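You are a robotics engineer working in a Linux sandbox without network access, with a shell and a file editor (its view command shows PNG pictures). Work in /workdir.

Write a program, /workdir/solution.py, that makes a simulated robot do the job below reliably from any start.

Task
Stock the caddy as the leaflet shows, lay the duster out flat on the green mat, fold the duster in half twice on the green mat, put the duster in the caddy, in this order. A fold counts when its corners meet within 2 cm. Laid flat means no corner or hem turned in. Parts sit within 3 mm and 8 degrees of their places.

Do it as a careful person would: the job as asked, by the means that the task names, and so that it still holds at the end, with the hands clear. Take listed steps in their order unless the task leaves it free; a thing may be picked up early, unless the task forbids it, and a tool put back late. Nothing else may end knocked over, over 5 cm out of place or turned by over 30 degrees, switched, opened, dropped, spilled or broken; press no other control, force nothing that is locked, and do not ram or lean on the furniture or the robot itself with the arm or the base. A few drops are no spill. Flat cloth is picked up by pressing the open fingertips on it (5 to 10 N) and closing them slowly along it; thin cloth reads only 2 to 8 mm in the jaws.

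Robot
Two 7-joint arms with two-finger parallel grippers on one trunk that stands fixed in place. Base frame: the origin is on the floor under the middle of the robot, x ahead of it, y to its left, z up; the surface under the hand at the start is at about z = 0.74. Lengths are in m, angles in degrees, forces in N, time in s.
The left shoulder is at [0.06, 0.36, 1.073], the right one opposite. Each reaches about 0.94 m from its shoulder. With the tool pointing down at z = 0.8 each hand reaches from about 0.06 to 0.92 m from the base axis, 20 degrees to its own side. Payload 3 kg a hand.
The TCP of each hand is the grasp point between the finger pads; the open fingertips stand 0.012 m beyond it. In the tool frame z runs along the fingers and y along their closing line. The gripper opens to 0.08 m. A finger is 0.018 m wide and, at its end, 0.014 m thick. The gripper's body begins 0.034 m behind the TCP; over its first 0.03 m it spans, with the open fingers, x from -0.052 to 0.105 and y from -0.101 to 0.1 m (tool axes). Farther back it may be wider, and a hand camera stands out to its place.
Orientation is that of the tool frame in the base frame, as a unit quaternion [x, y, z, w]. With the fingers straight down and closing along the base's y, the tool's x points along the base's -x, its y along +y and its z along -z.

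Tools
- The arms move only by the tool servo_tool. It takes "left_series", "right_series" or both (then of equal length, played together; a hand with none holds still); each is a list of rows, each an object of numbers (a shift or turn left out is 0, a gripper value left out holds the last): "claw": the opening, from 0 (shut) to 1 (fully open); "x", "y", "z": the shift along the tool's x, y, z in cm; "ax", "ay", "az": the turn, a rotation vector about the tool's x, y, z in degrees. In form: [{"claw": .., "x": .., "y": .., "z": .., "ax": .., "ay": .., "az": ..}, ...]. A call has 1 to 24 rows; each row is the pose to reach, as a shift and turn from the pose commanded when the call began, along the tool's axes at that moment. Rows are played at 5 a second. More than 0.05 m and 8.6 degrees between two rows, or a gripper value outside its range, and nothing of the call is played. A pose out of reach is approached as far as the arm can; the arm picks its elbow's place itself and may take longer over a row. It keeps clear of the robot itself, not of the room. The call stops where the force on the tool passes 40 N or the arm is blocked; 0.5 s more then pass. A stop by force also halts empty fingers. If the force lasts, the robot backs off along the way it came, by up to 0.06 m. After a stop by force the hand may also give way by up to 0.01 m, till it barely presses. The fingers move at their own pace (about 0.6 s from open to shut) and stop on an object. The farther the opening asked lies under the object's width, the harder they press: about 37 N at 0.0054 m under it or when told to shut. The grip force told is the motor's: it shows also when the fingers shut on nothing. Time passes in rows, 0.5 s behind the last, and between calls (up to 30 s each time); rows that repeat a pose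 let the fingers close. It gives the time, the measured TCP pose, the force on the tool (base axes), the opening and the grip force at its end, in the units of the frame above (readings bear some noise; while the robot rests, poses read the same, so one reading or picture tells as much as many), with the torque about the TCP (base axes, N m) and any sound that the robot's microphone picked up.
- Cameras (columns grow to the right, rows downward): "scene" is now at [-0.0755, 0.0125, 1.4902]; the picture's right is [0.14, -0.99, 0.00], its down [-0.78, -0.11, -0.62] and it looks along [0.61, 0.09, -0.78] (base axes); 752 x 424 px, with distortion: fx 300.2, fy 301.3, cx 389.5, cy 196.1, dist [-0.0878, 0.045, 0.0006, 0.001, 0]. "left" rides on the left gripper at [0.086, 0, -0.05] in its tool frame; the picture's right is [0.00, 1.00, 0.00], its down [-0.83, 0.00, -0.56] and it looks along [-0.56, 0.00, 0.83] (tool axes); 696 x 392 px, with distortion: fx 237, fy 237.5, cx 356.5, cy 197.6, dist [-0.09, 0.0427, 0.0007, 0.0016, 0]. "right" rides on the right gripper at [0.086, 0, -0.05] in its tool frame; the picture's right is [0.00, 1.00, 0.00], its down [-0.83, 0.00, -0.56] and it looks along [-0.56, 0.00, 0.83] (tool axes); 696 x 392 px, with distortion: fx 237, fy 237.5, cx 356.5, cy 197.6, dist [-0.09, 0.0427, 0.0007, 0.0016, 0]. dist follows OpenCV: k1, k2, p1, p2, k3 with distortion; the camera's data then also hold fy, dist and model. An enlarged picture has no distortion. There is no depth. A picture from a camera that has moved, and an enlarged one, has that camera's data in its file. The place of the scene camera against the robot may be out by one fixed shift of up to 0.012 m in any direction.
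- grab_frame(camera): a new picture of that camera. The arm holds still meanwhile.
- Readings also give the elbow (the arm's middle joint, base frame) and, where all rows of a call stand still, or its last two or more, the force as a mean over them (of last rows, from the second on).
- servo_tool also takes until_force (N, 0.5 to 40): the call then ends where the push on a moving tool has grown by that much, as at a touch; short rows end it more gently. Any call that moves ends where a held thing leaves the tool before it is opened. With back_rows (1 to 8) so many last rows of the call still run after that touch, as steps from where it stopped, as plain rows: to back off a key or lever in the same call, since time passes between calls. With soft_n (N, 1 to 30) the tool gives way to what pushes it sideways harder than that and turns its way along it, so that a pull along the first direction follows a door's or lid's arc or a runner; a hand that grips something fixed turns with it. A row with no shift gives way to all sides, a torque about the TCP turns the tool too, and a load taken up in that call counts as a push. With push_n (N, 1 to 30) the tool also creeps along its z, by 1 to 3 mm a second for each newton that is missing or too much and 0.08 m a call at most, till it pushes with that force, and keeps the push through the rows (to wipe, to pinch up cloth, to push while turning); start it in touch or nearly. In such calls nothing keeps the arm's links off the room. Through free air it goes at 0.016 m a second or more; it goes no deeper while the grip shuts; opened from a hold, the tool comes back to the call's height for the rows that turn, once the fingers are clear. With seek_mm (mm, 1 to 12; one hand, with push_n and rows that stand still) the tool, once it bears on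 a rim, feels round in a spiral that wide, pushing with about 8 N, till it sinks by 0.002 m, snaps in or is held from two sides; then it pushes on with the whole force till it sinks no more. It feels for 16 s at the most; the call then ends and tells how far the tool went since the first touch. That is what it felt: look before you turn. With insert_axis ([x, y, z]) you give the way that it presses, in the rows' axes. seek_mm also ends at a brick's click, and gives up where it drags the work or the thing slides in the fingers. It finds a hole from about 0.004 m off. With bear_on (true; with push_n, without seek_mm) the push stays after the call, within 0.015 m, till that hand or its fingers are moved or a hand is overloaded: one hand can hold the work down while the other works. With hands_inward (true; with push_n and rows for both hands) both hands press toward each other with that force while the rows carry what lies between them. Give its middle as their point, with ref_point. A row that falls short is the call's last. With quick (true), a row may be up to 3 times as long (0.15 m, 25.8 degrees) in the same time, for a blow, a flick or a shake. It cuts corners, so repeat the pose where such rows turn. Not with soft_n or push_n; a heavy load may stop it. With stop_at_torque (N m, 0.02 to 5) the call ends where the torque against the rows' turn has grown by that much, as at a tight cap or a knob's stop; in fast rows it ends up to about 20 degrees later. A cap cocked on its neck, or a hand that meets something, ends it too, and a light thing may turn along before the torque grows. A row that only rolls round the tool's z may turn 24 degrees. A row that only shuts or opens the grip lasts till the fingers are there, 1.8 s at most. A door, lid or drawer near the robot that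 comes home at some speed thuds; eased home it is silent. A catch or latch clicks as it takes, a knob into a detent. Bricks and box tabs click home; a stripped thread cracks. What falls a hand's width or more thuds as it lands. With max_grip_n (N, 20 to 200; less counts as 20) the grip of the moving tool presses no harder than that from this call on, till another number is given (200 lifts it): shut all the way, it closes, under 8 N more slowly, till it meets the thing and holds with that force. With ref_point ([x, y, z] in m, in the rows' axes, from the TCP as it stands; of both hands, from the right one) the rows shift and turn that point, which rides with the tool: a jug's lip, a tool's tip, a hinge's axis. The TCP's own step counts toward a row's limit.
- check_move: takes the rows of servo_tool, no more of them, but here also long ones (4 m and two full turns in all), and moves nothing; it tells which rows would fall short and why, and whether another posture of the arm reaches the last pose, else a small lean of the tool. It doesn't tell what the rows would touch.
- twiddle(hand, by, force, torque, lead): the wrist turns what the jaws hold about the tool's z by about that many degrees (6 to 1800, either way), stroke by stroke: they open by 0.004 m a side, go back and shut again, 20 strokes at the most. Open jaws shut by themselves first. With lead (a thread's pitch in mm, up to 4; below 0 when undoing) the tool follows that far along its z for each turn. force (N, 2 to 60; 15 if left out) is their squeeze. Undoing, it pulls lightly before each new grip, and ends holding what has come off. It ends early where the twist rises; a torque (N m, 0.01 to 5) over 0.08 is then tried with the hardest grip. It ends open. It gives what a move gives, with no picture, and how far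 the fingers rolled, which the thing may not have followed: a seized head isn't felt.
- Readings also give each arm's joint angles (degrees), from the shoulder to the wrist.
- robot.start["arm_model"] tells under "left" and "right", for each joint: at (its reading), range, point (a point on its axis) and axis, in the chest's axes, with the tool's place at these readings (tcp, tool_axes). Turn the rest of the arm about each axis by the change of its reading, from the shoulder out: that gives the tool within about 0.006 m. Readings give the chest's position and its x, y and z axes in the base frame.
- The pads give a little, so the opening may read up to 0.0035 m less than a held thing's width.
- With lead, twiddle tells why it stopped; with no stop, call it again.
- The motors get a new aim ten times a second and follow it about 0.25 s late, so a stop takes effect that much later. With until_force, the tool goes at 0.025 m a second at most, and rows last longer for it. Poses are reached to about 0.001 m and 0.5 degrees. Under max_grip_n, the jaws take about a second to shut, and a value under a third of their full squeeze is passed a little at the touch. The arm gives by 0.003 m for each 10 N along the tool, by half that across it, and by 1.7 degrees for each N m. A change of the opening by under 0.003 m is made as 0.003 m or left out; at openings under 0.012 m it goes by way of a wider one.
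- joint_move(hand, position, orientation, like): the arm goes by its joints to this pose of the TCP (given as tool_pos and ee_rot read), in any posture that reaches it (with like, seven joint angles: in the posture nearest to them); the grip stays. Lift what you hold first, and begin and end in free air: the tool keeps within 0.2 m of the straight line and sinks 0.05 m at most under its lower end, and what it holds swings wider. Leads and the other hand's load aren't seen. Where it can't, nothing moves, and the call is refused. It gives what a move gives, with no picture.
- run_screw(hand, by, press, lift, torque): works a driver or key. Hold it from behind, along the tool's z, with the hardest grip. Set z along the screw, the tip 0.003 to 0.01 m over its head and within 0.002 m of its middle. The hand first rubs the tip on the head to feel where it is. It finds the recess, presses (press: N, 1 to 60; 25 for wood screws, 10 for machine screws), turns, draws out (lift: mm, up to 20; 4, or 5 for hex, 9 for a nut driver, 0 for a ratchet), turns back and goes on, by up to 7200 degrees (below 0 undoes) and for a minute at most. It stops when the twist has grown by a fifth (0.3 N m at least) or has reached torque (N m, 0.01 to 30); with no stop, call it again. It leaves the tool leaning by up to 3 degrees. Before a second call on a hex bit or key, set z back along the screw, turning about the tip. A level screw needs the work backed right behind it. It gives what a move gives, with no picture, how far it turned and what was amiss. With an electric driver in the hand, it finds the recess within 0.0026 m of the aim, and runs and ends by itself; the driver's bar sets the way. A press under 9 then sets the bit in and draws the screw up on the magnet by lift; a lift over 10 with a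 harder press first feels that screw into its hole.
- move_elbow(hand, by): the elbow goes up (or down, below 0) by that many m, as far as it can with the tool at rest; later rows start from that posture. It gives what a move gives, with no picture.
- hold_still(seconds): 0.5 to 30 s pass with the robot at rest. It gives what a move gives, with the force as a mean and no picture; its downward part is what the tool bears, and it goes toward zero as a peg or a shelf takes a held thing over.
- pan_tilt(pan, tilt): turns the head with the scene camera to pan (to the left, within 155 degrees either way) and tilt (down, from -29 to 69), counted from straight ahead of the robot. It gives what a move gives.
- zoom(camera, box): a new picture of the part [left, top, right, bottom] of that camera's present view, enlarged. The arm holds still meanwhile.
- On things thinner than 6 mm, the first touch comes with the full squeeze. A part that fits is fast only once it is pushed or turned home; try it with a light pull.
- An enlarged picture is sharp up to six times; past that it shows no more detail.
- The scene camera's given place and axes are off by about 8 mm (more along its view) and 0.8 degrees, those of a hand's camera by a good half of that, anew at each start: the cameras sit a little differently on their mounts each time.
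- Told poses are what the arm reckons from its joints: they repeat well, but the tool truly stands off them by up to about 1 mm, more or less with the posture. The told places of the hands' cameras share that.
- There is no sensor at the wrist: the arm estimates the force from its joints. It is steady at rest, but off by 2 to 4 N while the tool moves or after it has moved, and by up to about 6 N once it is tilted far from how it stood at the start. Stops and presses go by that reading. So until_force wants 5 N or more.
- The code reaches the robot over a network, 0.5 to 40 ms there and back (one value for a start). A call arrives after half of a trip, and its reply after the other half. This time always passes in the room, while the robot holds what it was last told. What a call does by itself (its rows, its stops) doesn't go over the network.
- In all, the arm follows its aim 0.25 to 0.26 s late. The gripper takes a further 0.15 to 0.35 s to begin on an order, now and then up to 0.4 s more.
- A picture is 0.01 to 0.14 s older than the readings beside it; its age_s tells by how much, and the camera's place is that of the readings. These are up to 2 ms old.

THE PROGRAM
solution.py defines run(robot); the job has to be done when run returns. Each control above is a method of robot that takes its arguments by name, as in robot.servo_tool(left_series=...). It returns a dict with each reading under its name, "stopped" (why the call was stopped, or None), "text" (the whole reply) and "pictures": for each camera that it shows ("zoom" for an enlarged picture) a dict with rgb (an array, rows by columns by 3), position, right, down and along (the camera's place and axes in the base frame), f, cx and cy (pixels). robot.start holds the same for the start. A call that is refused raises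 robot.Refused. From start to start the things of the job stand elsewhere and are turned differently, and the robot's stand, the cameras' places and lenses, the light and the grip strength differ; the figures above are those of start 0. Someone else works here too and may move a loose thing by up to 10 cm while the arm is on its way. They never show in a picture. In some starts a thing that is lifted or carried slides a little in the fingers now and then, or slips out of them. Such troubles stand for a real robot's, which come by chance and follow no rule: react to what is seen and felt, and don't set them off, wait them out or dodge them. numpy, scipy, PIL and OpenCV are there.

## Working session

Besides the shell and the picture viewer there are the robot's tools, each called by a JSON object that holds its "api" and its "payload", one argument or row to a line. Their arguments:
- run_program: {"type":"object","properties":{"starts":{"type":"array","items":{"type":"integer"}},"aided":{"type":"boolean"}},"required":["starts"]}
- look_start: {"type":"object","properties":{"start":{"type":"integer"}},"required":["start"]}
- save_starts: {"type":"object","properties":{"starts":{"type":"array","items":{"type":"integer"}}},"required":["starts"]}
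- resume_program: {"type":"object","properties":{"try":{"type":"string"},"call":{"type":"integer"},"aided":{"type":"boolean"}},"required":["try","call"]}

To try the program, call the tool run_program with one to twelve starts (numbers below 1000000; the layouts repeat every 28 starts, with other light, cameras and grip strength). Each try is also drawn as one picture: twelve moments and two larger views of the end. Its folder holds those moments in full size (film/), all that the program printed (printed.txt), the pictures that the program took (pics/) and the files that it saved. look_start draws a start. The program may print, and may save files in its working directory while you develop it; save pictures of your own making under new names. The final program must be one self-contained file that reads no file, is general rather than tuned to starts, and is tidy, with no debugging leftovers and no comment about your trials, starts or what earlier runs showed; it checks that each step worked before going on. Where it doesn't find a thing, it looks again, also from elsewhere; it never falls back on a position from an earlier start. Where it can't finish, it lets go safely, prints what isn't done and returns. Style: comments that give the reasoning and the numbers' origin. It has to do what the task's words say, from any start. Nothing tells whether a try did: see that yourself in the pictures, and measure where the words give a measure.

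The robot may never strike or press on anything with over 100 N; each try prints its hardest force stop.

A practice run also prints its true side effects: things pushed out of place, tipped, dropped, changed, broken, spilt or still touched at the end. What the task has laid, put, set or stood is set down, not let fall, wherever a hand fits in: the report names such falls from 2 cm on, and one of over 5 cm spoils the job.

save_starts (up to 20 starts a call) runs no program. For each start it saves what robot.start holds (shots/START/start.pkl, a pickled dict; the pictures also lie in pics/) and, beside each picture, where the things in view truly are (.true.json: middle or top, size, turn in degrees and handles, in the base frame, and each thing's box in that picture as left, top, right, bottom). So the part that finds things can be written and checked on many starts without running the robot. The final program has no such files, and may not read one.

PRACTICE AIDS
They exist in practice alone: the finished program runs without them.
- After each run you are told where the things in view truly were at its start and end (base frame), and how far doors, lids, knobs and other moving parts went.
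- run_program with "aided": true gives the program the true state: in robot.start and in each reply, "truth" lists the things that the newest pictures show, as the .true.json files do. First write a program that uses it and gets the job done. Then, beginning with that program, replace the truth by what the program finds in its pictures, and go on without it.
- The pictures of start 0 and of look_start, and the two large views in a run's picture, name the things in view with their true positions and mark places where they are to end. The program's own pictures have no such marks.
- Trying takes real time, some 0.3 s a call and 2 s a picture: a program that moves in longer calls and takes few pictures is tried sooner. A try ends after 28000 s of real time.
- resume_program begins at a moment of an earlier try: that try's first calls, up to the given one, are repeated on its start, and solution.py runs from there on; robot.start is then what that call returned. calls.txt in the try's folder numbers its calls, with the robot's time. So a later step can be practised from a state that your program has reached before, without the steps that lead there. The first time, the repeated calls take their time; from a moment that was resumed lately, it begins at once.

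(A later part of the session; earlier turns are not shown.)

```bash
cd /workdir && cat src/60_outline.py src/65_duster.py
```

```text
# ------------------------------------------------------------------------ seeing the duster

def on_table(points, margin=0.0):
    return (np.asarray(points)[..., :2] > TABLE_EDGES + margin).all(-1)


def orange(view, points, caddy):
    """Which of the points show the duster's colour, and which show at all.

    The limit lies halfway between the duster and the mat or table. Wood is nearer to it in hue, so
    the test is stricter on the caddy's walls and on the benches."""
    shades, seen = view.colours(points, view.shades)
    red, green, blue = np.moveaxis(shades, -1, 0)
    wood = ~on_table(points) | caddy.walls(points, 0.012)
    return seen & (red - green > np.where(wood, 0.47, 0.22)) & (green - blue > np.where(wood, 0.3, 0.08)), seen


# A pointed place of the outline: the way into the cloth, how unlike a bare corner of the duster it
# looks, and how far the outline runs straight from it, backwards and onwards.
Tip = namedtuple("Tip", "index point inward doubt runs")


class Shape:
    """The duster as seen from above: its outline, counter-clockwise and with a point every
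    millimetre, and the tightest box round it."""

    def __init__(self, outline, whole, view):
        ring = outline if cv2.contourArea(outline.astype(np.float32), True) > 0 else outline[::-1]
        ring = ndimage.gaussian_filter1d(ring, 0.8, axis=0, mode="wrap")
        marks = np.cumsum(np.linalg.norm(ring - np.roll(ring, 1, 0), axis=1))
        self.outline = np.stack([np.interp(np.arange(0, marks[-1], 0.001), marks, ring[:, i], period=marks[-1]) for i in (0, 1)], 1)
        self.whole, self.view = whole, view
        points = self.outline.astype(np.float32) * 1000
        moments = cv2.moments(points)
        self.area = moments["m00"] / 1e6
        self.middle = np.array([moments["m10"], moments["m01"]]) / moments["m00"] / 1000
        box = cv2.boxPoints(cv2.minAreaRect(points)).astype(float) / 1000
        self.box = np.array(sorted(box, key=lambda corner: heading(corner - box.mean(0))))
        # The points that lie farthest out towards the corners of the box.
        self.corners = np.array([self.farthest(unit(self.box[i] - self.box[i - 1]) + unit(self.box[i] - self.box[i - 3])) for i in range(4)])

    def farthest(self, direction):
        return self.outline[np.argmax(self.outline @ direction)]

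    def point(self, index):
        return self.outline[index % len(self.outline)]

    def bends(self, reach):
        """By how much the outline turns left at each point, over `reach` mm either way."""
        a, b = self.outline - np.roll(self.outline, reach, 0), np.roll(self.outline, -reach, 0) - self.outline
        return np.degrees(np.arctan2(a[:, 0] * b[:, 1] - a[:, 1] * b[:, 0], (a * b).sum(1)))

    def run(self, index, step, bends):
        """For how many mm the outline goes on from a tip without a kink, and bowed by under 12 mm."""
        for run in range(16, round(1000 * SIDE) + 15):
            stretch = self.point(index + step * np.arange(run + 1))
            ahead = np.abs(bends[(index + step * (run + np.arange(8))) % len(bends)])
            if ahead[0] > 27:
                return run + int(np.argmax(ahead))
            if np.abs((stretch - stretch[0]) @ leftward(unit(stretch[-1] - stretch[0]))).max() > 0.012:
                break
        return run

    def tips(self):
        bends, tips = self.bends(9), []
        for index in np.flatnonzero((bends > 40) & (bends == ndimage.maximum_filter1d(bends, 21, mode="wrap"))):
            point, inward = self.point(index), leftward(unit(self.point(index + 20) - self.point(index - 20)))
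            tips.append(Tip(index, point, inward, 0.0, [self.run(index, step, bends) for step in (-1, 1)]))
        return tips

    def sides(self):
        """From each corner to the next."""
        return np.roll(self.corners, -1, 0) - self.corners

    def holds(self, points, margin=0.0):
        """Which of the points lie more than `margin` inside the outline."""
        outline = (self.outline[::3] * 1000).astype(np.float32)
        return np.array([cv2.pointPolygonTest(outline, tuple(1000 * point[:2]), True) > 1000 * margin for point in points])


def shape_in(view, caddy, middle, half, step):
    """The largest orange patch within `half` of this place, if it is large enough to be the duster."""
    grid = level_grid(middle, half, MAT_TOP + 0.002, step)
    mask, seen = orange(view, grid, caddy)
    patch = next(blobs(ndimage.binary_opening(mask, iterations=2)), None)
    if patch is None or patch.sum() * step ** 2 < 0.004:
        return None
    patch = ndimage.binary_dilation(patch, iterations=3, mask=mask)   # gives the corners their tips back
    outline = max(cv2.findContours(patch.astype(np.uint8), cv2.RETR_EXTERNAL, cv2.CHAIN_APPROX_NONE)[0], key=len)[:, 0]
    whole = not (patch & ~ndimage.binary_erosion(seen, iterations=2)).any()
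    return Shape(grid[outline[:, 1], outline[:, 0], :2], whole, view)


def find_duster(rig, caddy, expected):
    """Look straight down on the duster: where it is expected, and else all over the table."""
    places = [expected, [0.12, 0], [0.3, 0], [0, 0.3], [0, -0.15], [0.2, 0.3]]
    for _ in range(9):
        if not places:
            break
        view = look_from(rig, HANDS, at(places.pop(0), 0), 0.42, opening=FULL_OPENING)
        shape = shape_in(view, caddy, [0.12, 0.1], [0.36, 0.5], 0.003)
        if shape and shape.whole:
            low, high = shape.outline.min(0) - 0.02, shape.outline.max(0) + 0.02
            enlarged = rig.zoom(view, [at(point + 0.02 * unit(point - shape.middle), 0) for point in shape.outline[::5]])
            return shape_in(enlarged, caddy, (low + high) / 2, (high - low) / 2, 0.001) or shape
        if shape:
            places.insert(0, shape.middle)
    raise Unfinished("the duster can't be found")


# ---------------------------------------------------------------------- handling the duster

# The fingers close along `inward` and end at `point`. With `slide`, the outer finger starts on the
# mat and sweeps the hem up against the inner one, so that the hem stands between the pads and falls
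# out flat when they open. `tilt` lowers the outer finger, to get under more than the top layer, and
# `lean` tips the fingers to the left of `inward`.
Grip = namedtuple("Grip", "point inward opening slide tilt lean", defaults=(0.0, 0.0, 0.0))

HOLD = 0.02       # how much of a hem is taken between the pads
INSET = 0.016     # from a corner to the middle of the fingers: their half width and nearly as much to spare
SKIM = 0.0175     # the TCP's height at which the fingertips pass just over one layer on the mat

# How the duster lies down from one corner, from a corner and a point of its hem, and from both ends
# of a hem: how far it hangs, its outline, and the pairs of grips (place, inward) that are to follow.
# Places count from the first grip, along the way of laying and across it towards the second grip.
Outcome = namedtuple("Outcome", "hang outline sequels")
KITE = Outcome(0.33, [(0.06, -0.04), (0.06, 0.04), (-0.17, 0.08), (-0.27, 0), (-0.17, -0.08)],
               [[((-0.255, 0), (0.7, -0.7 * side)), ((-0.17, 0.085 * side), (0.7, -0.7 * side))] for side in (-1, 1)])
SHEET = Outcome(0.24, [(HOLD, -INSET), (HOLD, 0.16), (-0.27, 0.14), (HOLD - SIDE, -INSET)],
                [[((0, 0), (0, 1)), ((-0.215, 0), (0, 1))]])
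SQUARE = Outcome(SIDE - HOLD, [(HOLD, -INSET), (HOLD, SIDE - INSET), (HOLD - SIDE, SIDE - INSET), (HOLD - SIDE, -INSET)],
                 [[((2 * HOLD - SIDE, 0), (1, 0)), ((2 * HOLD - SIDE, SIDE - 2 * INSET), (1, 0))]])


def hem_grip(edge, inward, hold=HOLD, tilt=0.0):
    opening = hold + 0.008
    return Grip(edge + hold * inward, inward, opening, opening / 2, tilt)


def lobe_grip(tip, closing):
    """On a lobe that may be raised or have several layers, with the fingers well apart."""
    return Grip(tip.point + 0.015 * tip.inward, way(heading(tip.inward) + closing), 0.04)


def leaning_apart(grips):
    """Hands that are closer than 0.15 lean away from each other, as far as the table leaves room."""
    a, b = grips
    lean = np.clip(330 * (0.15 - length(b.point - a.point)), 0, 20) * np.sign(leftward(a.inward) @ (b.point - a.point))
    return [a._replace(lean=lean), b._replace(lean=-lean)]


def stations(grip, points=()):
    """Waypoints (x, y, z, heading of the camera's side, lean) that begin where the fingers come down."""
    lean = math.radians(abs(grip.lean))
    rise = 0.009 * math.sin(lean) - TIP * (1 - math.cos(lean))   # a leaning finger stands on its edge
    points = [(grip.point - grip.slide * grip.inward, SKIM, 0), *points]
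    return [(*xy, z + rise, heading(grip.inward) + 90 + turn, grip.lean) for xy, z, turn in points]


def laying(outcome):
    """The hands' way for laying down the hanging cloth: (distance before the end, height).

    They come down a little less steeply than the cloth is paid out, which drags its far end by
    0.06 and so pulls it straight. The table is too short for the whole length of the kite, so its
    last 0.06 are let down on the spot."""
    hang = outcome.hang
    if outcome is KITE:
        return [(hang, hang + 0.045), (hang, hang + 0.025), (hang - 0.05, hang - 0.005), (0.02, 0.075), (0, 0.05), (0, 0.022)]
    return [(hang + 0.06, hang + 0.075), (hang + 0.06, hang + 0.03), (hang + 0.01, hang), (0.045, 0.035), (0.02, SKIM), (0, SKIM)]


class Duster:
    """Lays the duster out, folds it and puts it away, looking at it anew after every move."""

    LIMIT = 7   # the highest cost that is taken on: some 4 mm are then left to the nearest thing

    def __init__(self, rig, stocking):
        self.rig, self.stocking = rig, stocking
        self.shape, self.places = None, {}
        self.trail = None    # the heading of the end that was laid down first, where true hems lie

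    def look(self, expected):
        self.shape = find_duster(self.rig, self.stocking.caddy, expected)
        return self.shape

    # Choosing hands and ways.

    def rate(self, options):
        """The cost of each option, which has waypoints for one grip or for two, with the hands that
        suit it best; and for each of its grips that hand, its poses and its first posture."""
        rig, options, weighed = self.rig, np.array(options), {}
        count = options.shape[1]
        for hand, j, flip in itertools.product(HANDS, range(count), (0, 180)):
            paths = [[(station[:3], downward(station[3] + flip, -station[4] if flip else station[4])) for station in option[j]] for option in options]
            weighed[hand, j, flip] = (paths, *rig.weigh(hand, paths, 0.04))
        least, picks = np.full(len(options), np.inf), [None] * len(options)
        for hands, flips in itertools.product(itertools.permutations(HANDS, count), itertools.product((0, 180), repeat=count)):
            paths, costs, postures = zip(*(weighed[key] for key in zip(hands, range(count), flips)))
            if count == 2:
                gaps = arms_apart(*(rig.arms[hand].balls(q.reshape(-1, 7)) for hand, q in zip(hands, postures)))
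                costs += (10 * np.maximum(0, 1 - gaps.reshape(len(options), -1).min(1) / 0.025) ** 2,)
            cost = 0.8 * np.max(costs, 0) + 0.2 * np.sum(costs, 0)
            for i in np.flatnonzero(cost < least):
                least[i], picks[i] = cost[i], [(hand, path[i], q[i, 0]) for hand, path, q in zip(hands, paths, postures)]
        return least, picks

    def free(self, points):
        """Whether cloth can lie at all of these places."""
        points = np.array([at(point, 0.01) for point in points])
        return on_table(points, 0.012).all() and all(solid.distance(points).min() > 0.01 for solid in self.rig.solids.values())

    def places_for(self, outcome):
        """Where the duster can be laid down with this outcome, as (axes of the outcome's frame, place
        of the first grip, middle, penalty). The penalty tells how hard the grips would be that are
        to follow, and grows a little with the distance from the mat's middle."""
        if id(outcome) not in self.places:
            if outcome is SQUARE:
                directions = [axis + off for axis in range(0, 360, 90) for off in (0, -6, 6, -12, 12)]
                centres = level_grid([0, 0], [0.027, 0.036], 0, 0.009)
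            else:
                directions, centres = range(0, 360, 15), level_grid([0.01, 0], [0.06, 0.04], 0, 0.02)
            outline, places, sequels = np.array(outcome.outline), [], []
            for direction, sense, centre in itertools.product(directions, (1,) if outcome is KITE else (1, -1), centres[..., :2].reshape(-1, 2)):
                axes = np.array([way(direction), way(direction + 90 * sense)])
                end = centre - (outline.min(0) + outline.max(0)) / 2 @ axes
                points = end + outline @ axes
                if (np.abs(points) < MAT_HALF - 0.007).all() if outcome is SQUARE else self.free([*points, *points - 0.03 * axes[0]]):
                    places.append((axes, end, centre))
                    for pair in outcome.sequels:
                        grips = [hem_grip(end + point @ axes - HOLD * unit(inward @ axes), unit(inward @ axes)) for point, inward in pair]
                        sequels.append([stations(grip) for grip in leaning_apart(grips)])
            costs = np.minimum(self.rate(sequels)[0], 20).reshape(len(places), -1).mean(1)
            self.places[id(outcome)] = [(*place, cost + 10 * length(place[2])) for place, cost in zip(places, costs)]
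        return self.places[id(outcome)]

    def plan_lay(self, grips, outcome):
        """The cost, place and hands for laying the duster down once it hangs from these grips."""
        if self.rate([[stations(grip) for grip in grips]])[0][0] > self.LIMIT:
            return math.inf, None, None
        first, options, penalties, places, taken = grips[0].point, [], [], [], {}
        for place in sorted(self.places_for(outcome), key=lambda place: place[3]):
            axes, end, _, penalty = place
            # The best few places of each heading are enough to choose from.
            taken[axes.tobytes()] = taken.get(axes.tobytes(), 0) + 1
            if taken[axes.tobytes()] > (12 if outcome is SQUARE else 4):
                continue
            turn = wrap(heading(axes[1]) - heading(grips[1].point - first)) if len(grips) == 2 else wrap(heading(axes[0]) - heading(grips[0].inward), 180)
            if abs(turn) < 135:
                steps = [(end - before * axes[0], z, 1) for before, z in laying(outcome)]
                top, height = steps[0][:2]
                steps[:0] = [(first + (top - first) * share, height * rise, share) for share, rise in ((0.1, 0.4), (0.5, 0.85))]
                steps.append((end + (0 if outcome is KITE else 0.025) * axes[0], steps[-1][1], 1))   # the stroke after letting go
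                options.append([stations(grip, [(xy + spin(share * turn)[:2, :2] @ (grip.point - first), z, share * turn)
                                                for xy, z, share in steps]) for grip in grips])
                penalties.append(penalty + 0.005 * abs(turn))
                places.append(place)
        costs, picks = self.rate(options)
        i = np.argmin(costs + penalties + 100 * (costs > self.LIMIT))
        return costs[i], places[i], picks[i]

    # Pinching and letting go.

    def unmoved(self, hand, grip):
        """Whether the cloth round the grip still lies as it was seen. Raised cloth looks larger from
        the side, so only places well inside and well outside of the outline are compared."""
        points = level_grid(grip.point, 0.08, MAT_TOP + 0.002, 0.008).reshape(-1, 3)
        cloth, seen = orange(self.rig.look(hand), points, self.stocking.caddy)
        inside, outside = seen & self.shape.holds(points, 0.006), seen & ~self.shape.holds(points, -0.025)
        return (inside & ~cloth).sum() <= 0.08 * inside.sum() + 1 and (outside & cloth).sum() <= 0.15 * outside.sum() + 1

    def has_cloth(self, hand):
        """One layer reads 1.5 mm, and empty jaws read nil."""
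        return 0.0006 < self.rig.opening(hand) < 0.02

    def pinch(self, hand, grip):
        """Press the open fingertips on the cloth and close them slowly."""
        rig = self.rig
        p, R = rig.pose(hand)
        slide = at(grip.slide * grip.inward, 0)
        rows = [(p, R, grip.opening)] * 4 + [(p + slide * k / 3, R, grip.opening) for k in (1, 2, 3) if grip.slide]
        rows += [(p + slide, R, grip.opening * k / 5) for k in (4, 3, 2, 1, 0, 0, 0, 0)]
        stopped = rig.play({hand: rows}, push_n=5)
        rig.set_opening([hand], 0, 2)
        return not stopped and self.has_cloth(hand)

    def take(self, grips, hands):
        """Bring the hands over their grips, see that the duster is still there, and pinch it."""
        rig, low = self.rig, {}
        for grip, (hand, path, _) in zip(grips, hands):
            rise = (grip.opening / 2 + 0.014) * math.sin(math.radians(grip.tilt))
            low[hand] = path[0][0] + rise * UP, spin(-grip.tilt, at(leftward(grip.inward), 0)) @ path[0][1]
        # Each hand comes in by itself, well apart from the other; the last stretch they go together.
        middle = np.mean([p for p, _ in low.values()], 0)
        for grip, (hand, _, posture) in list(zip(grips, hands)) * 2:
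            goal = low[hand][0] + (0.04 * unit(low[hand][0] - middle) if len(grips) == 2 else 0) + 0.11 * UP, low[hand][1]
            if not rig.reached(hand, goal, 0.03):
                rig.travel(hand, goal, posture, opening=grip.opening)
        rig.glide({hand: [(p + 0.065 * UP, R)] for hand, (p, R) in low.items()}, 0.15)
        if not all(rig.reached(hand, (p + 0.065 * UP, R)) and self.unmoved(hand, grip) for grip, (hand, (p, R)) in zip(grips, low.items())):
            return False
        rig.glide({hand: [(p + 0.015 * UP, R)] for hand, (p, R) in low.items()}, 0.1, ease=1)
        rig.glide({hand: [pose] for hand, pose in low.items()}, 0.025, ease=1, until_force=8)
        if all(self.pinch(hand, grip) for hand, grip in zip(low, grips)):
            return True
        self.let_go({hand: [] for hand in low})
        return False

    def let_go(self, strokes, opening=0.03):
        """Open, stroke the hem down flat with the back finger, and rise."""
        rig = self.rig
        rig.set_opening(strokes, opening)
        ends = {hand: ([rig.pose(hand)] + stroke)[-1] for hand, stroke in strokes.items()}
        rig.glide({hand: [(p, R), (p + 0.03 * UP, R)] for hand, (p, R) in ends.items()}, 0.06, ease=1)
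        rig.glide({hand: [(at(p, max(p[2] + 0.04, 0.12)), R)] for hand, (p, R) in ends.items()}, 0.15)

    # Laying it out.

    def lay(self, grips, outcome):
        """Lift the duster by these grips till it hangs, and lay it down in one drawn-out move.
        False, with nothing moved, if the arms can't do that."""
        rig = self.rig
        cost, place, hands = self.plan_lay(grips, outcome)
        if cost > self.LIMIT:
            return False
        if self.take(grips, hands):
            rig.glide({hand: path[1:4] for hand, path, _ in hands}, 0.15, ease=4, rest=4)
            rig.glide({hand: path[4:-1] for hand, path, _ in hands}, 0.11, ease=3)
            self.let_go({hand: path[-1:] for hand, path, _ in hands})
            self.trail = heading(-place[0][0])
            self.look(place[2])
        else:
            self.look(self.shape.middle)
        return True

    def spread(self):
        """One move towards laying the duster flat.

        Hung from a corner, it lies down as a kite, with the opposite corner bare and a stretch of hem
        to either side of it. Held at both ends of such a stretch, it lies down with the corner's other
        hem bare from end to end; and held by a whole hem, it lies flat."""
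        shape = self.shape
        tips = sorted(shape.tips(), key=lambda tip: tip.doubt)
        hems = [(run, tip.index, step) for tip in tips if tip.doubt < 1 for run, step in zip(tip.runs, (-1, 1)) if run > 105]
        for run, index, step in sorted(hems, reverse=True)[:4]:
            inset = round(1000 * INSET) if run > 140 else 11
            edges = shape.point(index + step * inset), shape.point(index + step * (run - inset))
            grips = [hem_grip(edge, step * leftward(unit(edges[1] - edges[0]))) for edge in edges]
            if self.lay(leaning_apart(grips), SQUARE if run > 205 else SHEET):
                return
        for tip in tips:
            grips = [hem_grip(tip.point, tip.inward)] * (tip.doubt < 1) + [lobe_grip(tip, closing) for closing in (90, 45, 135, 0)]
            if any(self.lay([grip], KITE) for grip in grips):
                return
        raise Unfinished("the duster lies out of reach")

    def lies_flat(self):
        shape = self.shape
        return (shape.area > 0.93 * SIDE ** 2 and (np.linalg.norm(shape.corners - shape.box, axis=1) < 0.014).all()
                and (np.abs(shape.outline) < MAT_HALF).all())

    # Folding it.

    def plan_fold(self, choices, end):
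        """Each choice is a list of grips with the places where they are to end, and a penalty."""
        options = []
        for moves, _ in choices:
            # An arch a third as high as it is long keeps the carried half slack, so the other stays put.
            arch = [(0.06, 0.035), (0.3, 0.075), (0.5, 0.085), (0.7, 0.07), (0.94, end + 0.013), (1, end)]
            options.append([stations(grip, [(grip.point + (goal - grip.point) * share, z, 0) for share, z in arch]
                                     + [(goal + 0.03 * unit(goal - grip.point), end, 0)]) for grip, goal in moves])
        costs, picks = self.rate(options)
        i = np.argmin(costs + [penalty for _, penalty in choices] + 100 * (costs > self.LIMIT + 2))
        return costs[i], i, picks[i]

    def fold(self, choices, end):
        cost, i, hands = self.plan_fold(choices, end)
        if cost > self.LIMIT + 2:
            return False
        if self.take([grip for grip, _ in choices[i][0]], hands):
            self.rig.glide({hand: path[1:-1] for hand, path, _ in hands}, 0.1, ease=4)
            self.let_go({hand: path[-1:] for hand, path, _ in hands}, 0.04)
        self.look(self.shape.middle)
        return True

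    def fold_first(self):
        """Both hands carry one hem over onto the one across from it."""
        corners, sides, choices = self.shape.corners, self.shape.sides(), []
        for k in range(4):
            along, goal_along = unit(sides[k]), -unit(sides[k - 2])
            moves = [(hem_grip(corners[i] + sign * INSET * along, leftward(along), tilt=1.0),
                      corners[j] + sign * INSET * goal_along - HOLD * leftward(goal_along)) for i, j, sign in ((k, k - 1, 1), (k - 3, k - 2, -1))]
            # The hands keep their distance, and share out any difference in the lengths of the two hems.
            slack = (length(sides[k - 2]) - length(sides[k])) / 2 * goal_along
            moves = [(grip, goal + sign * slack) for (grip, goal), sign in zip(moves, (1, -1))]
            choices.append((moves, 1 + way(self.trail or 0) @ leftward(along)))
        return self.fold(choices, SKIM + 0.0015)

    def fold_second(self):
        """One hand carries a short edge, both layers of it, over onto the other."""
        corners, sides, choices = self.shape.corners, self.shape.sides(), []
        for k in np.argsort(np.linalg.norm(sides, axis=1))[:2]:
            inward, outward = leftward(unit(sides[k])), -leftward(unit(sides[k - 2]))
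            grip = hem_grip(corners[k] + sides[k] / 2, inward, 0.023, 2.5)
            choices.append(([(grip, corners[k - 2] + sides[k - 2] / 2 - 0.023 * outward)], 1 + inward[1]))
        return self.fold(choices, SKIM + 0.0035)
```

```bash
cd /workdir && cat dev/dbg.py dev/k0.py dev/k2.py dev/tiles.py dev/cl.py
```

```text
# ======================================================================= development only
import pickle, time
np.set_printoptions(precision=4, suppress=True, linewidth=200)
LOG = open("log.txt", "w", buffering=1)
T0 = time.time()
def log(*a): print(*a, file=LOG)
_call = Rig.call
def call(self, name, **k):
    r = _call(self, name, **k)
    self.n = getattr(self, "n", 0) + 1
    if r.get("truth"): self.truth = r["truth"]
    if r.get("stopped") or "short" in r.get("text", ""):
        log("   call", self.n, name, "|", " ".join(l for l in r["text"].split("\n") if not l.startswith(("left_", "right_", "t:", "chest", "head")))[:330], [(h, (self.pose(h)[0] * 1000).round().tolist(), self.force(h).round().tolist()) for h in HANDS if h + "_series" in k])
    return r
Rig.call = call
VIEWS = []
_view = Rig.view
def view(self, camera, picture):
    v = _view(self, camera, picture)
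    VIEWS.append(dict(camera=camera, picture=picture, origin=self.origin.copy(), axes=self.axes.copy(), mounts=dict(self.mounts), grey=self.greys[camera],
                      truth=getattr(self, "truth", None), last={k: x for k, x in self.last.items() if k not in ("pictures", "truth", "text")}, tag=getattr(self, "tag", "")))
    return v
Rig.view = view
def dump(): pickle.dump(VIEWS, open("views.pkl", "wb"))
def thing(rig, n):
    for t in getattr(rig, "truth", None) or []:
        if t["name"] == n: return t
def T(rig, p): return (np.array(p) - rig.origin) @ rig.axes
def corners(rig): return T(rig, thing(rig, "duster")["own_corners"])
def gaps(rig, tag):
    t = thing(rig, "duster")
    if t is None: return log(tag, "no truth")
    K = corners(rig); log(tag, "open", t["lies_open"], "top %.3f" % (t["top_z"] - .74), (K * 1000).round().astype(int).tolist(), "gaps", [int(1000 * length(K[i] - K[j])) for i in range(4) for j in range(i)])
def state(rig, h, tag=""):
    L = rig.last; log(tag, "t", L["t"], "real %.0f" % (time.time() - T0), h, rig.pose(h)[0], "F", rig.force(h).round(1), "w", L[h + "_width"], "g", L[h + "_grip_force"], "q", L[h + "_joint angles"])
def resumed(robot, start):
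    s0 = pickle.load(open("/workdir/shots/%d/start.pkl" % (start % 28), "rb"))
    if "arm_model" not in robot.start:
        r = robot.hold_still(seconds=0.5)
        class Wrap:
            def __getattr__(s, n): return getattr(robot, n)
        w = Wrap(); w.start = dict(r, arm_model=s0["arm_model"], pictures=s0["pictures"]); return w
    return robot
# cloth-only development: the caddy is not stocked, but the planner treats it as stocked
SHOTS = []
def tile(im, tag):
    s = min(300 / im.shape[1], 300 / im.shape[0]); im = cv2.resize(im, None, fx=s, fy=s, interpolation=cv2.INTER_AREA)
    cv2.putText(im, tag, (3, 14), 0, .45, (0, 0, 0), 3); cv2.putText(im, tag, (3, 14), 0, .45, (0, 255, 255), 1); SHOTS.append(im)
    cv2.imwrite("t%02d.jpg" % len(SHOTS), im); return im
def marks(im, P, col, r=2, text=None):
    for k, p in enumerate(P):
        u = (int((0.25 - (p[1] - CEN[1]) ) * 600), int((0.25 - (p[0] - CEN[0])) * 600)); cv2.circle(im, u, r, col, -1 if r < 4 else 1)
        if text: cv2.putText(im, str(k), (u[0] + 4, u[1] - 3), 0, .4, col, 1)
CEN = [0.06, 0.0]
_shape_in = shape_in
LAST = {}
def shape_in(view, *a):
    LAST["view"] = view; return _shape_in(view, *a)
_look = Duster.look
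def look(self, expected):
    rig = self.rig; rig.tag = "top"; s = _look(self, expected); rig.tag = ""
    CEN[:] = [0.05, 0.0] if s.middle[1] < 0.2 and s.middle[0] < 0.2 else s.middle
    rgb, seen = LAST["view"].colours(level_grid(CEN, 0.25, 0.004, 1 / 600)); im = np.ascontiguousarray((rgb * seen[..., None]).astype(np.uint8)[::-1, ::-1, ::-1])
    t = thing(rig, "duster"); LAST["K"] = corners(rig) if t else None
    if t: marks(im, corners(rig), (255, 0, 0), 2, True)
    log("%6.1f" % rig.last["t"], "call", rig.n, "LOOK area %.3f" % (s.area / SIDE ** 2), "mid", (s.middle * 1000).round(), "sides", (np.linalg.norm(s.sides(), axis=1) * 1000).round(), "short", (np.linalg.norm(s.corners - s.box, axis=1) * 1000).round(), "real %.0f" % (time.time() - T0))
    gaps(rig, "        truth")
    LAST["im"] = tile(im, "%d c%d a%.2f o%s" % (len(SHOTS) + 1, rig.n, s.area / SIDE ** 2, t and t["lies_open"])); return s
Duster.look = look
_take = Duster.take
def take(self, grips, hands):
    for g, (h, _, _) in zip(grips, hands): marks(LAST["im"], [g.point], (0, 0, 255) if h == "right" else (0, 255, 0), 5)
    cv2.imwrite("t%02d.jpg" % len(SHOTS), LAST["im"])
    r = _take(self, grips, hands); rig = self.rig
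    log("%6.1f" % rig.last["t"], "call", rig.n, "take", r, [(h, (g.point * 1000).round().tolist(), "slide" if g.slide else "tip", round(rig.opening(h) * 1000, 1)) for g, (h, _, _) in zip(grips, hands)]); return r
Duster.take = take
_unm = Duster.unmoved
def unm(self, hand, grip):
    self.rig.tag = "hover"; r = _unm(self, hand, grip); self.rig.tag = ""
    if not r: log("        MOVED?", hand, len(VIEWS) - 1)
    return r
Duster.unmoved = unm
_pl = Duster.plan_lay
def pl(self, grips, outcome):
    t = time.process_time(); r = _pl(self, grips, outcome)
    if r[0] < 1e9 or len(grips) == 2: log("        plan", len(grips), "span %.3f" % length(grips[0].point - grips[-1].point), "KITE" if outcome is KITE else "SHEET" if outcome is SHEET else "SQUARE", "cost %.1f" % r[0], r[1] and (round(heading(r[1][0][0])), r[1][2].round(3).tolist(), round(float(r[1][3]), 1)), "cpu %.1f" % (time.process_time() - t)); return r
Duster.plan_lay = pl
_pf = Duster.plan_fold
def pf(self, *a):
    r = _pf(self, *a); log("        plan fold cost %.1f" % r[0], r[1]); return r
Duster.plan_fold = pf
_lg = Duster.let_go
def lg(self, strokes, *a):
    log("        let go", [(h, round(self.rig.opening(h) * 1000, 1), (self.rig.pose(h)[0] * 1000).round().tolist()) for h in strokes]); return _lg(self, strokes, *a)
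Duster.let_go = lg
def cloth_setup(robot):
    rig = Rig(robot); find_table(rig)
    hand = min(HANDS, key=lambda h: length(rig.arms[h].shoulder[:2] - [0.05, 0.33])); rig.park(other(hand))
    views = calibrate(rig, hand, True); log("fine", rig.origin, heading(rig.axes[:, 0]), rig.mounts[hand])
    s = Stocking(rig, hand); s.seated = list(PARTS); s.set_caddy(caddy_in(views) or Caddy([0.01, 0.306], 0)); v = look_from(rig, [hand], [0.15, 0.3, 0], 0.42); lf = leaflet_in(views + [v]); log("leaflet", lf and lf.centre); rig.solids["leaflet"] = lf or rig.solids["leaflet"]
    rig.solids["unseen"] = block([0.15, 0.47], [0.2, 0.56], 0.1)
    rig.park(hand); calibrate(rig, other(hand), False); log("second", rig.mounts[other(hand)])
    pickle.dump(dict(origin=rig.origin, axes=rig.axes, mounts=rig.mounts, greys=rig.greys, caddy=(s.caddy.middle, s.caddy.turn), leaflet=vars(rig.solids['leaflet']), hand=hand, start={k: v for k, v in robot.start.items() if k != "pictures"}), open("setup.pkl", "wb"))
    return rig, s
def cloth_resume(robot, run):
    d = pickle.load(open("/workdir/runs/%s/setup.pkl" % run, "rb")); r = robot.hold_still(seconds=0.5)
    class Wrap:
        def __getattr__(s, n): return getattr(robot, n)
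    w = Wrap(); w.start = dict(r, arm_model=d["start"]["arm_model"]); rig = Rig(w); rig.n = 1
    rig.set_frame(d["origin"], d["axes"]); rig.mounts, rig.greys = d["mounts"], d["greys"]; keep_out(rig)
    s = Stocking(rig, d["hand"]); s.seated = list(PARTS); s.set_caddy(Caddy(*d["caddy"])); rig.solids["unseen"] = block([0.15, 0.47], [0.2, 0.56], 0.1)
    rig.solids["leaflet"] = Solid(**d["leaflet"]); pickle.dump(d, open("setup.pkl", "wb"))
    return rig, s
_tips = Shape.tips
def tips(self):
    out = []
    for t in _tips(self):
        d = np.sort(np.linalg.norm(LAST["K"][:, :2] - t.point, axis=1)); k = LAST["K"][np.argmin(np.linalg.norm(LAST["K"][:, :2] - t.point, axis=1))]
        out.append(t._replace(doubt=d[0] / 0.012 + (d[1] < 0.022) + max(0, k[2] - 0.008) / 0.005 + 0.0005 * (260 - max(t.runs))))
    log("        tips", [((t.point * 1000).round().tolist(), round(float(t.doubt), 1), t.runs) for t in sorted(out, key=lambda t: t.doubt)[:4]])
    return out
Shape.tips = tips
def run(robot):
    try:
        rig, s = cloth_setup(robot); d = Duster(rig, s); d.look([0.28, -0.02])
        for _ in range(9):
            if d.lies_flat(): break
            d.spread()
        if d.lies_flat():
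            log("FLAT"); d.fold_first(); log("FOLD1"); d.fold_second(); log("FOLD2")
    except Unfinished as e: log("UNFINISHED", e); print(e)
    finally: dump(); log("real %.0f" % (time.time() - T0))
import sys,glob,cv2,numpy as np
run=sys.argv[1]; rows=[]; W=int(sys.argv[2]); 
for n in sys.argv[3:]:
    ims=[cv2.resize(cv2.imread(f),(W,W),interpolation=cv2.INTER_AREA) for f in sorted(glob.glob('/workdir/runs/%s_start%s/t[0-9][0-9].jpg'%(run,n)))]
    if ims: cv2.putText(ims[0],n,(3,W-6),0,.7,(255,255,255),2)
    rows.append(ims)
c=min(max(map(len,rows)),2000//W); rows=[r[i:i+c] for r in rows for i in range(0,max(1,len(r)),c)]
out=np.zeros((W*len(rows),W*c,3),np.uint8)
for i,r in enumerate(rows):
    for j,im in enumerate(r): out[i*W:i*W+W,j*W:j*W+W]=im
cv2.imwrite('/workdir/view/m.png',out)
exec(open('/workdir/dev/offline.py').read())
import glob
CAD=Caddy([0.01,0.306],0)
def tops(run):
    out=[]
    for d in load(run):
        if d['tag']=='top' and not np.any(d['picture'].get('dist',0)):
            v=mkview(d); t=[t for t in d['truth'] or [] if t['name']=='duster']
            K=(np.array(t[0]['own_corners'])-d['origin'])@d['axes'] if t else None
            out.append((v,K))
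    return out
def rect(v,c,half=0.18,step=0.001):
    rgb,seen=v.colours(level_grid(c,half,0.004,step)); return np.ascontiguousarray((rgb*seen[...,None]).astype(np.uint8)[::-1,::-1,::-1])
def px(p,c,half=0.18,step=0.001): return int(round((half-(p[1]-c[1]))/step)),int(round((half-(p[0]-c[0]))/step))
```

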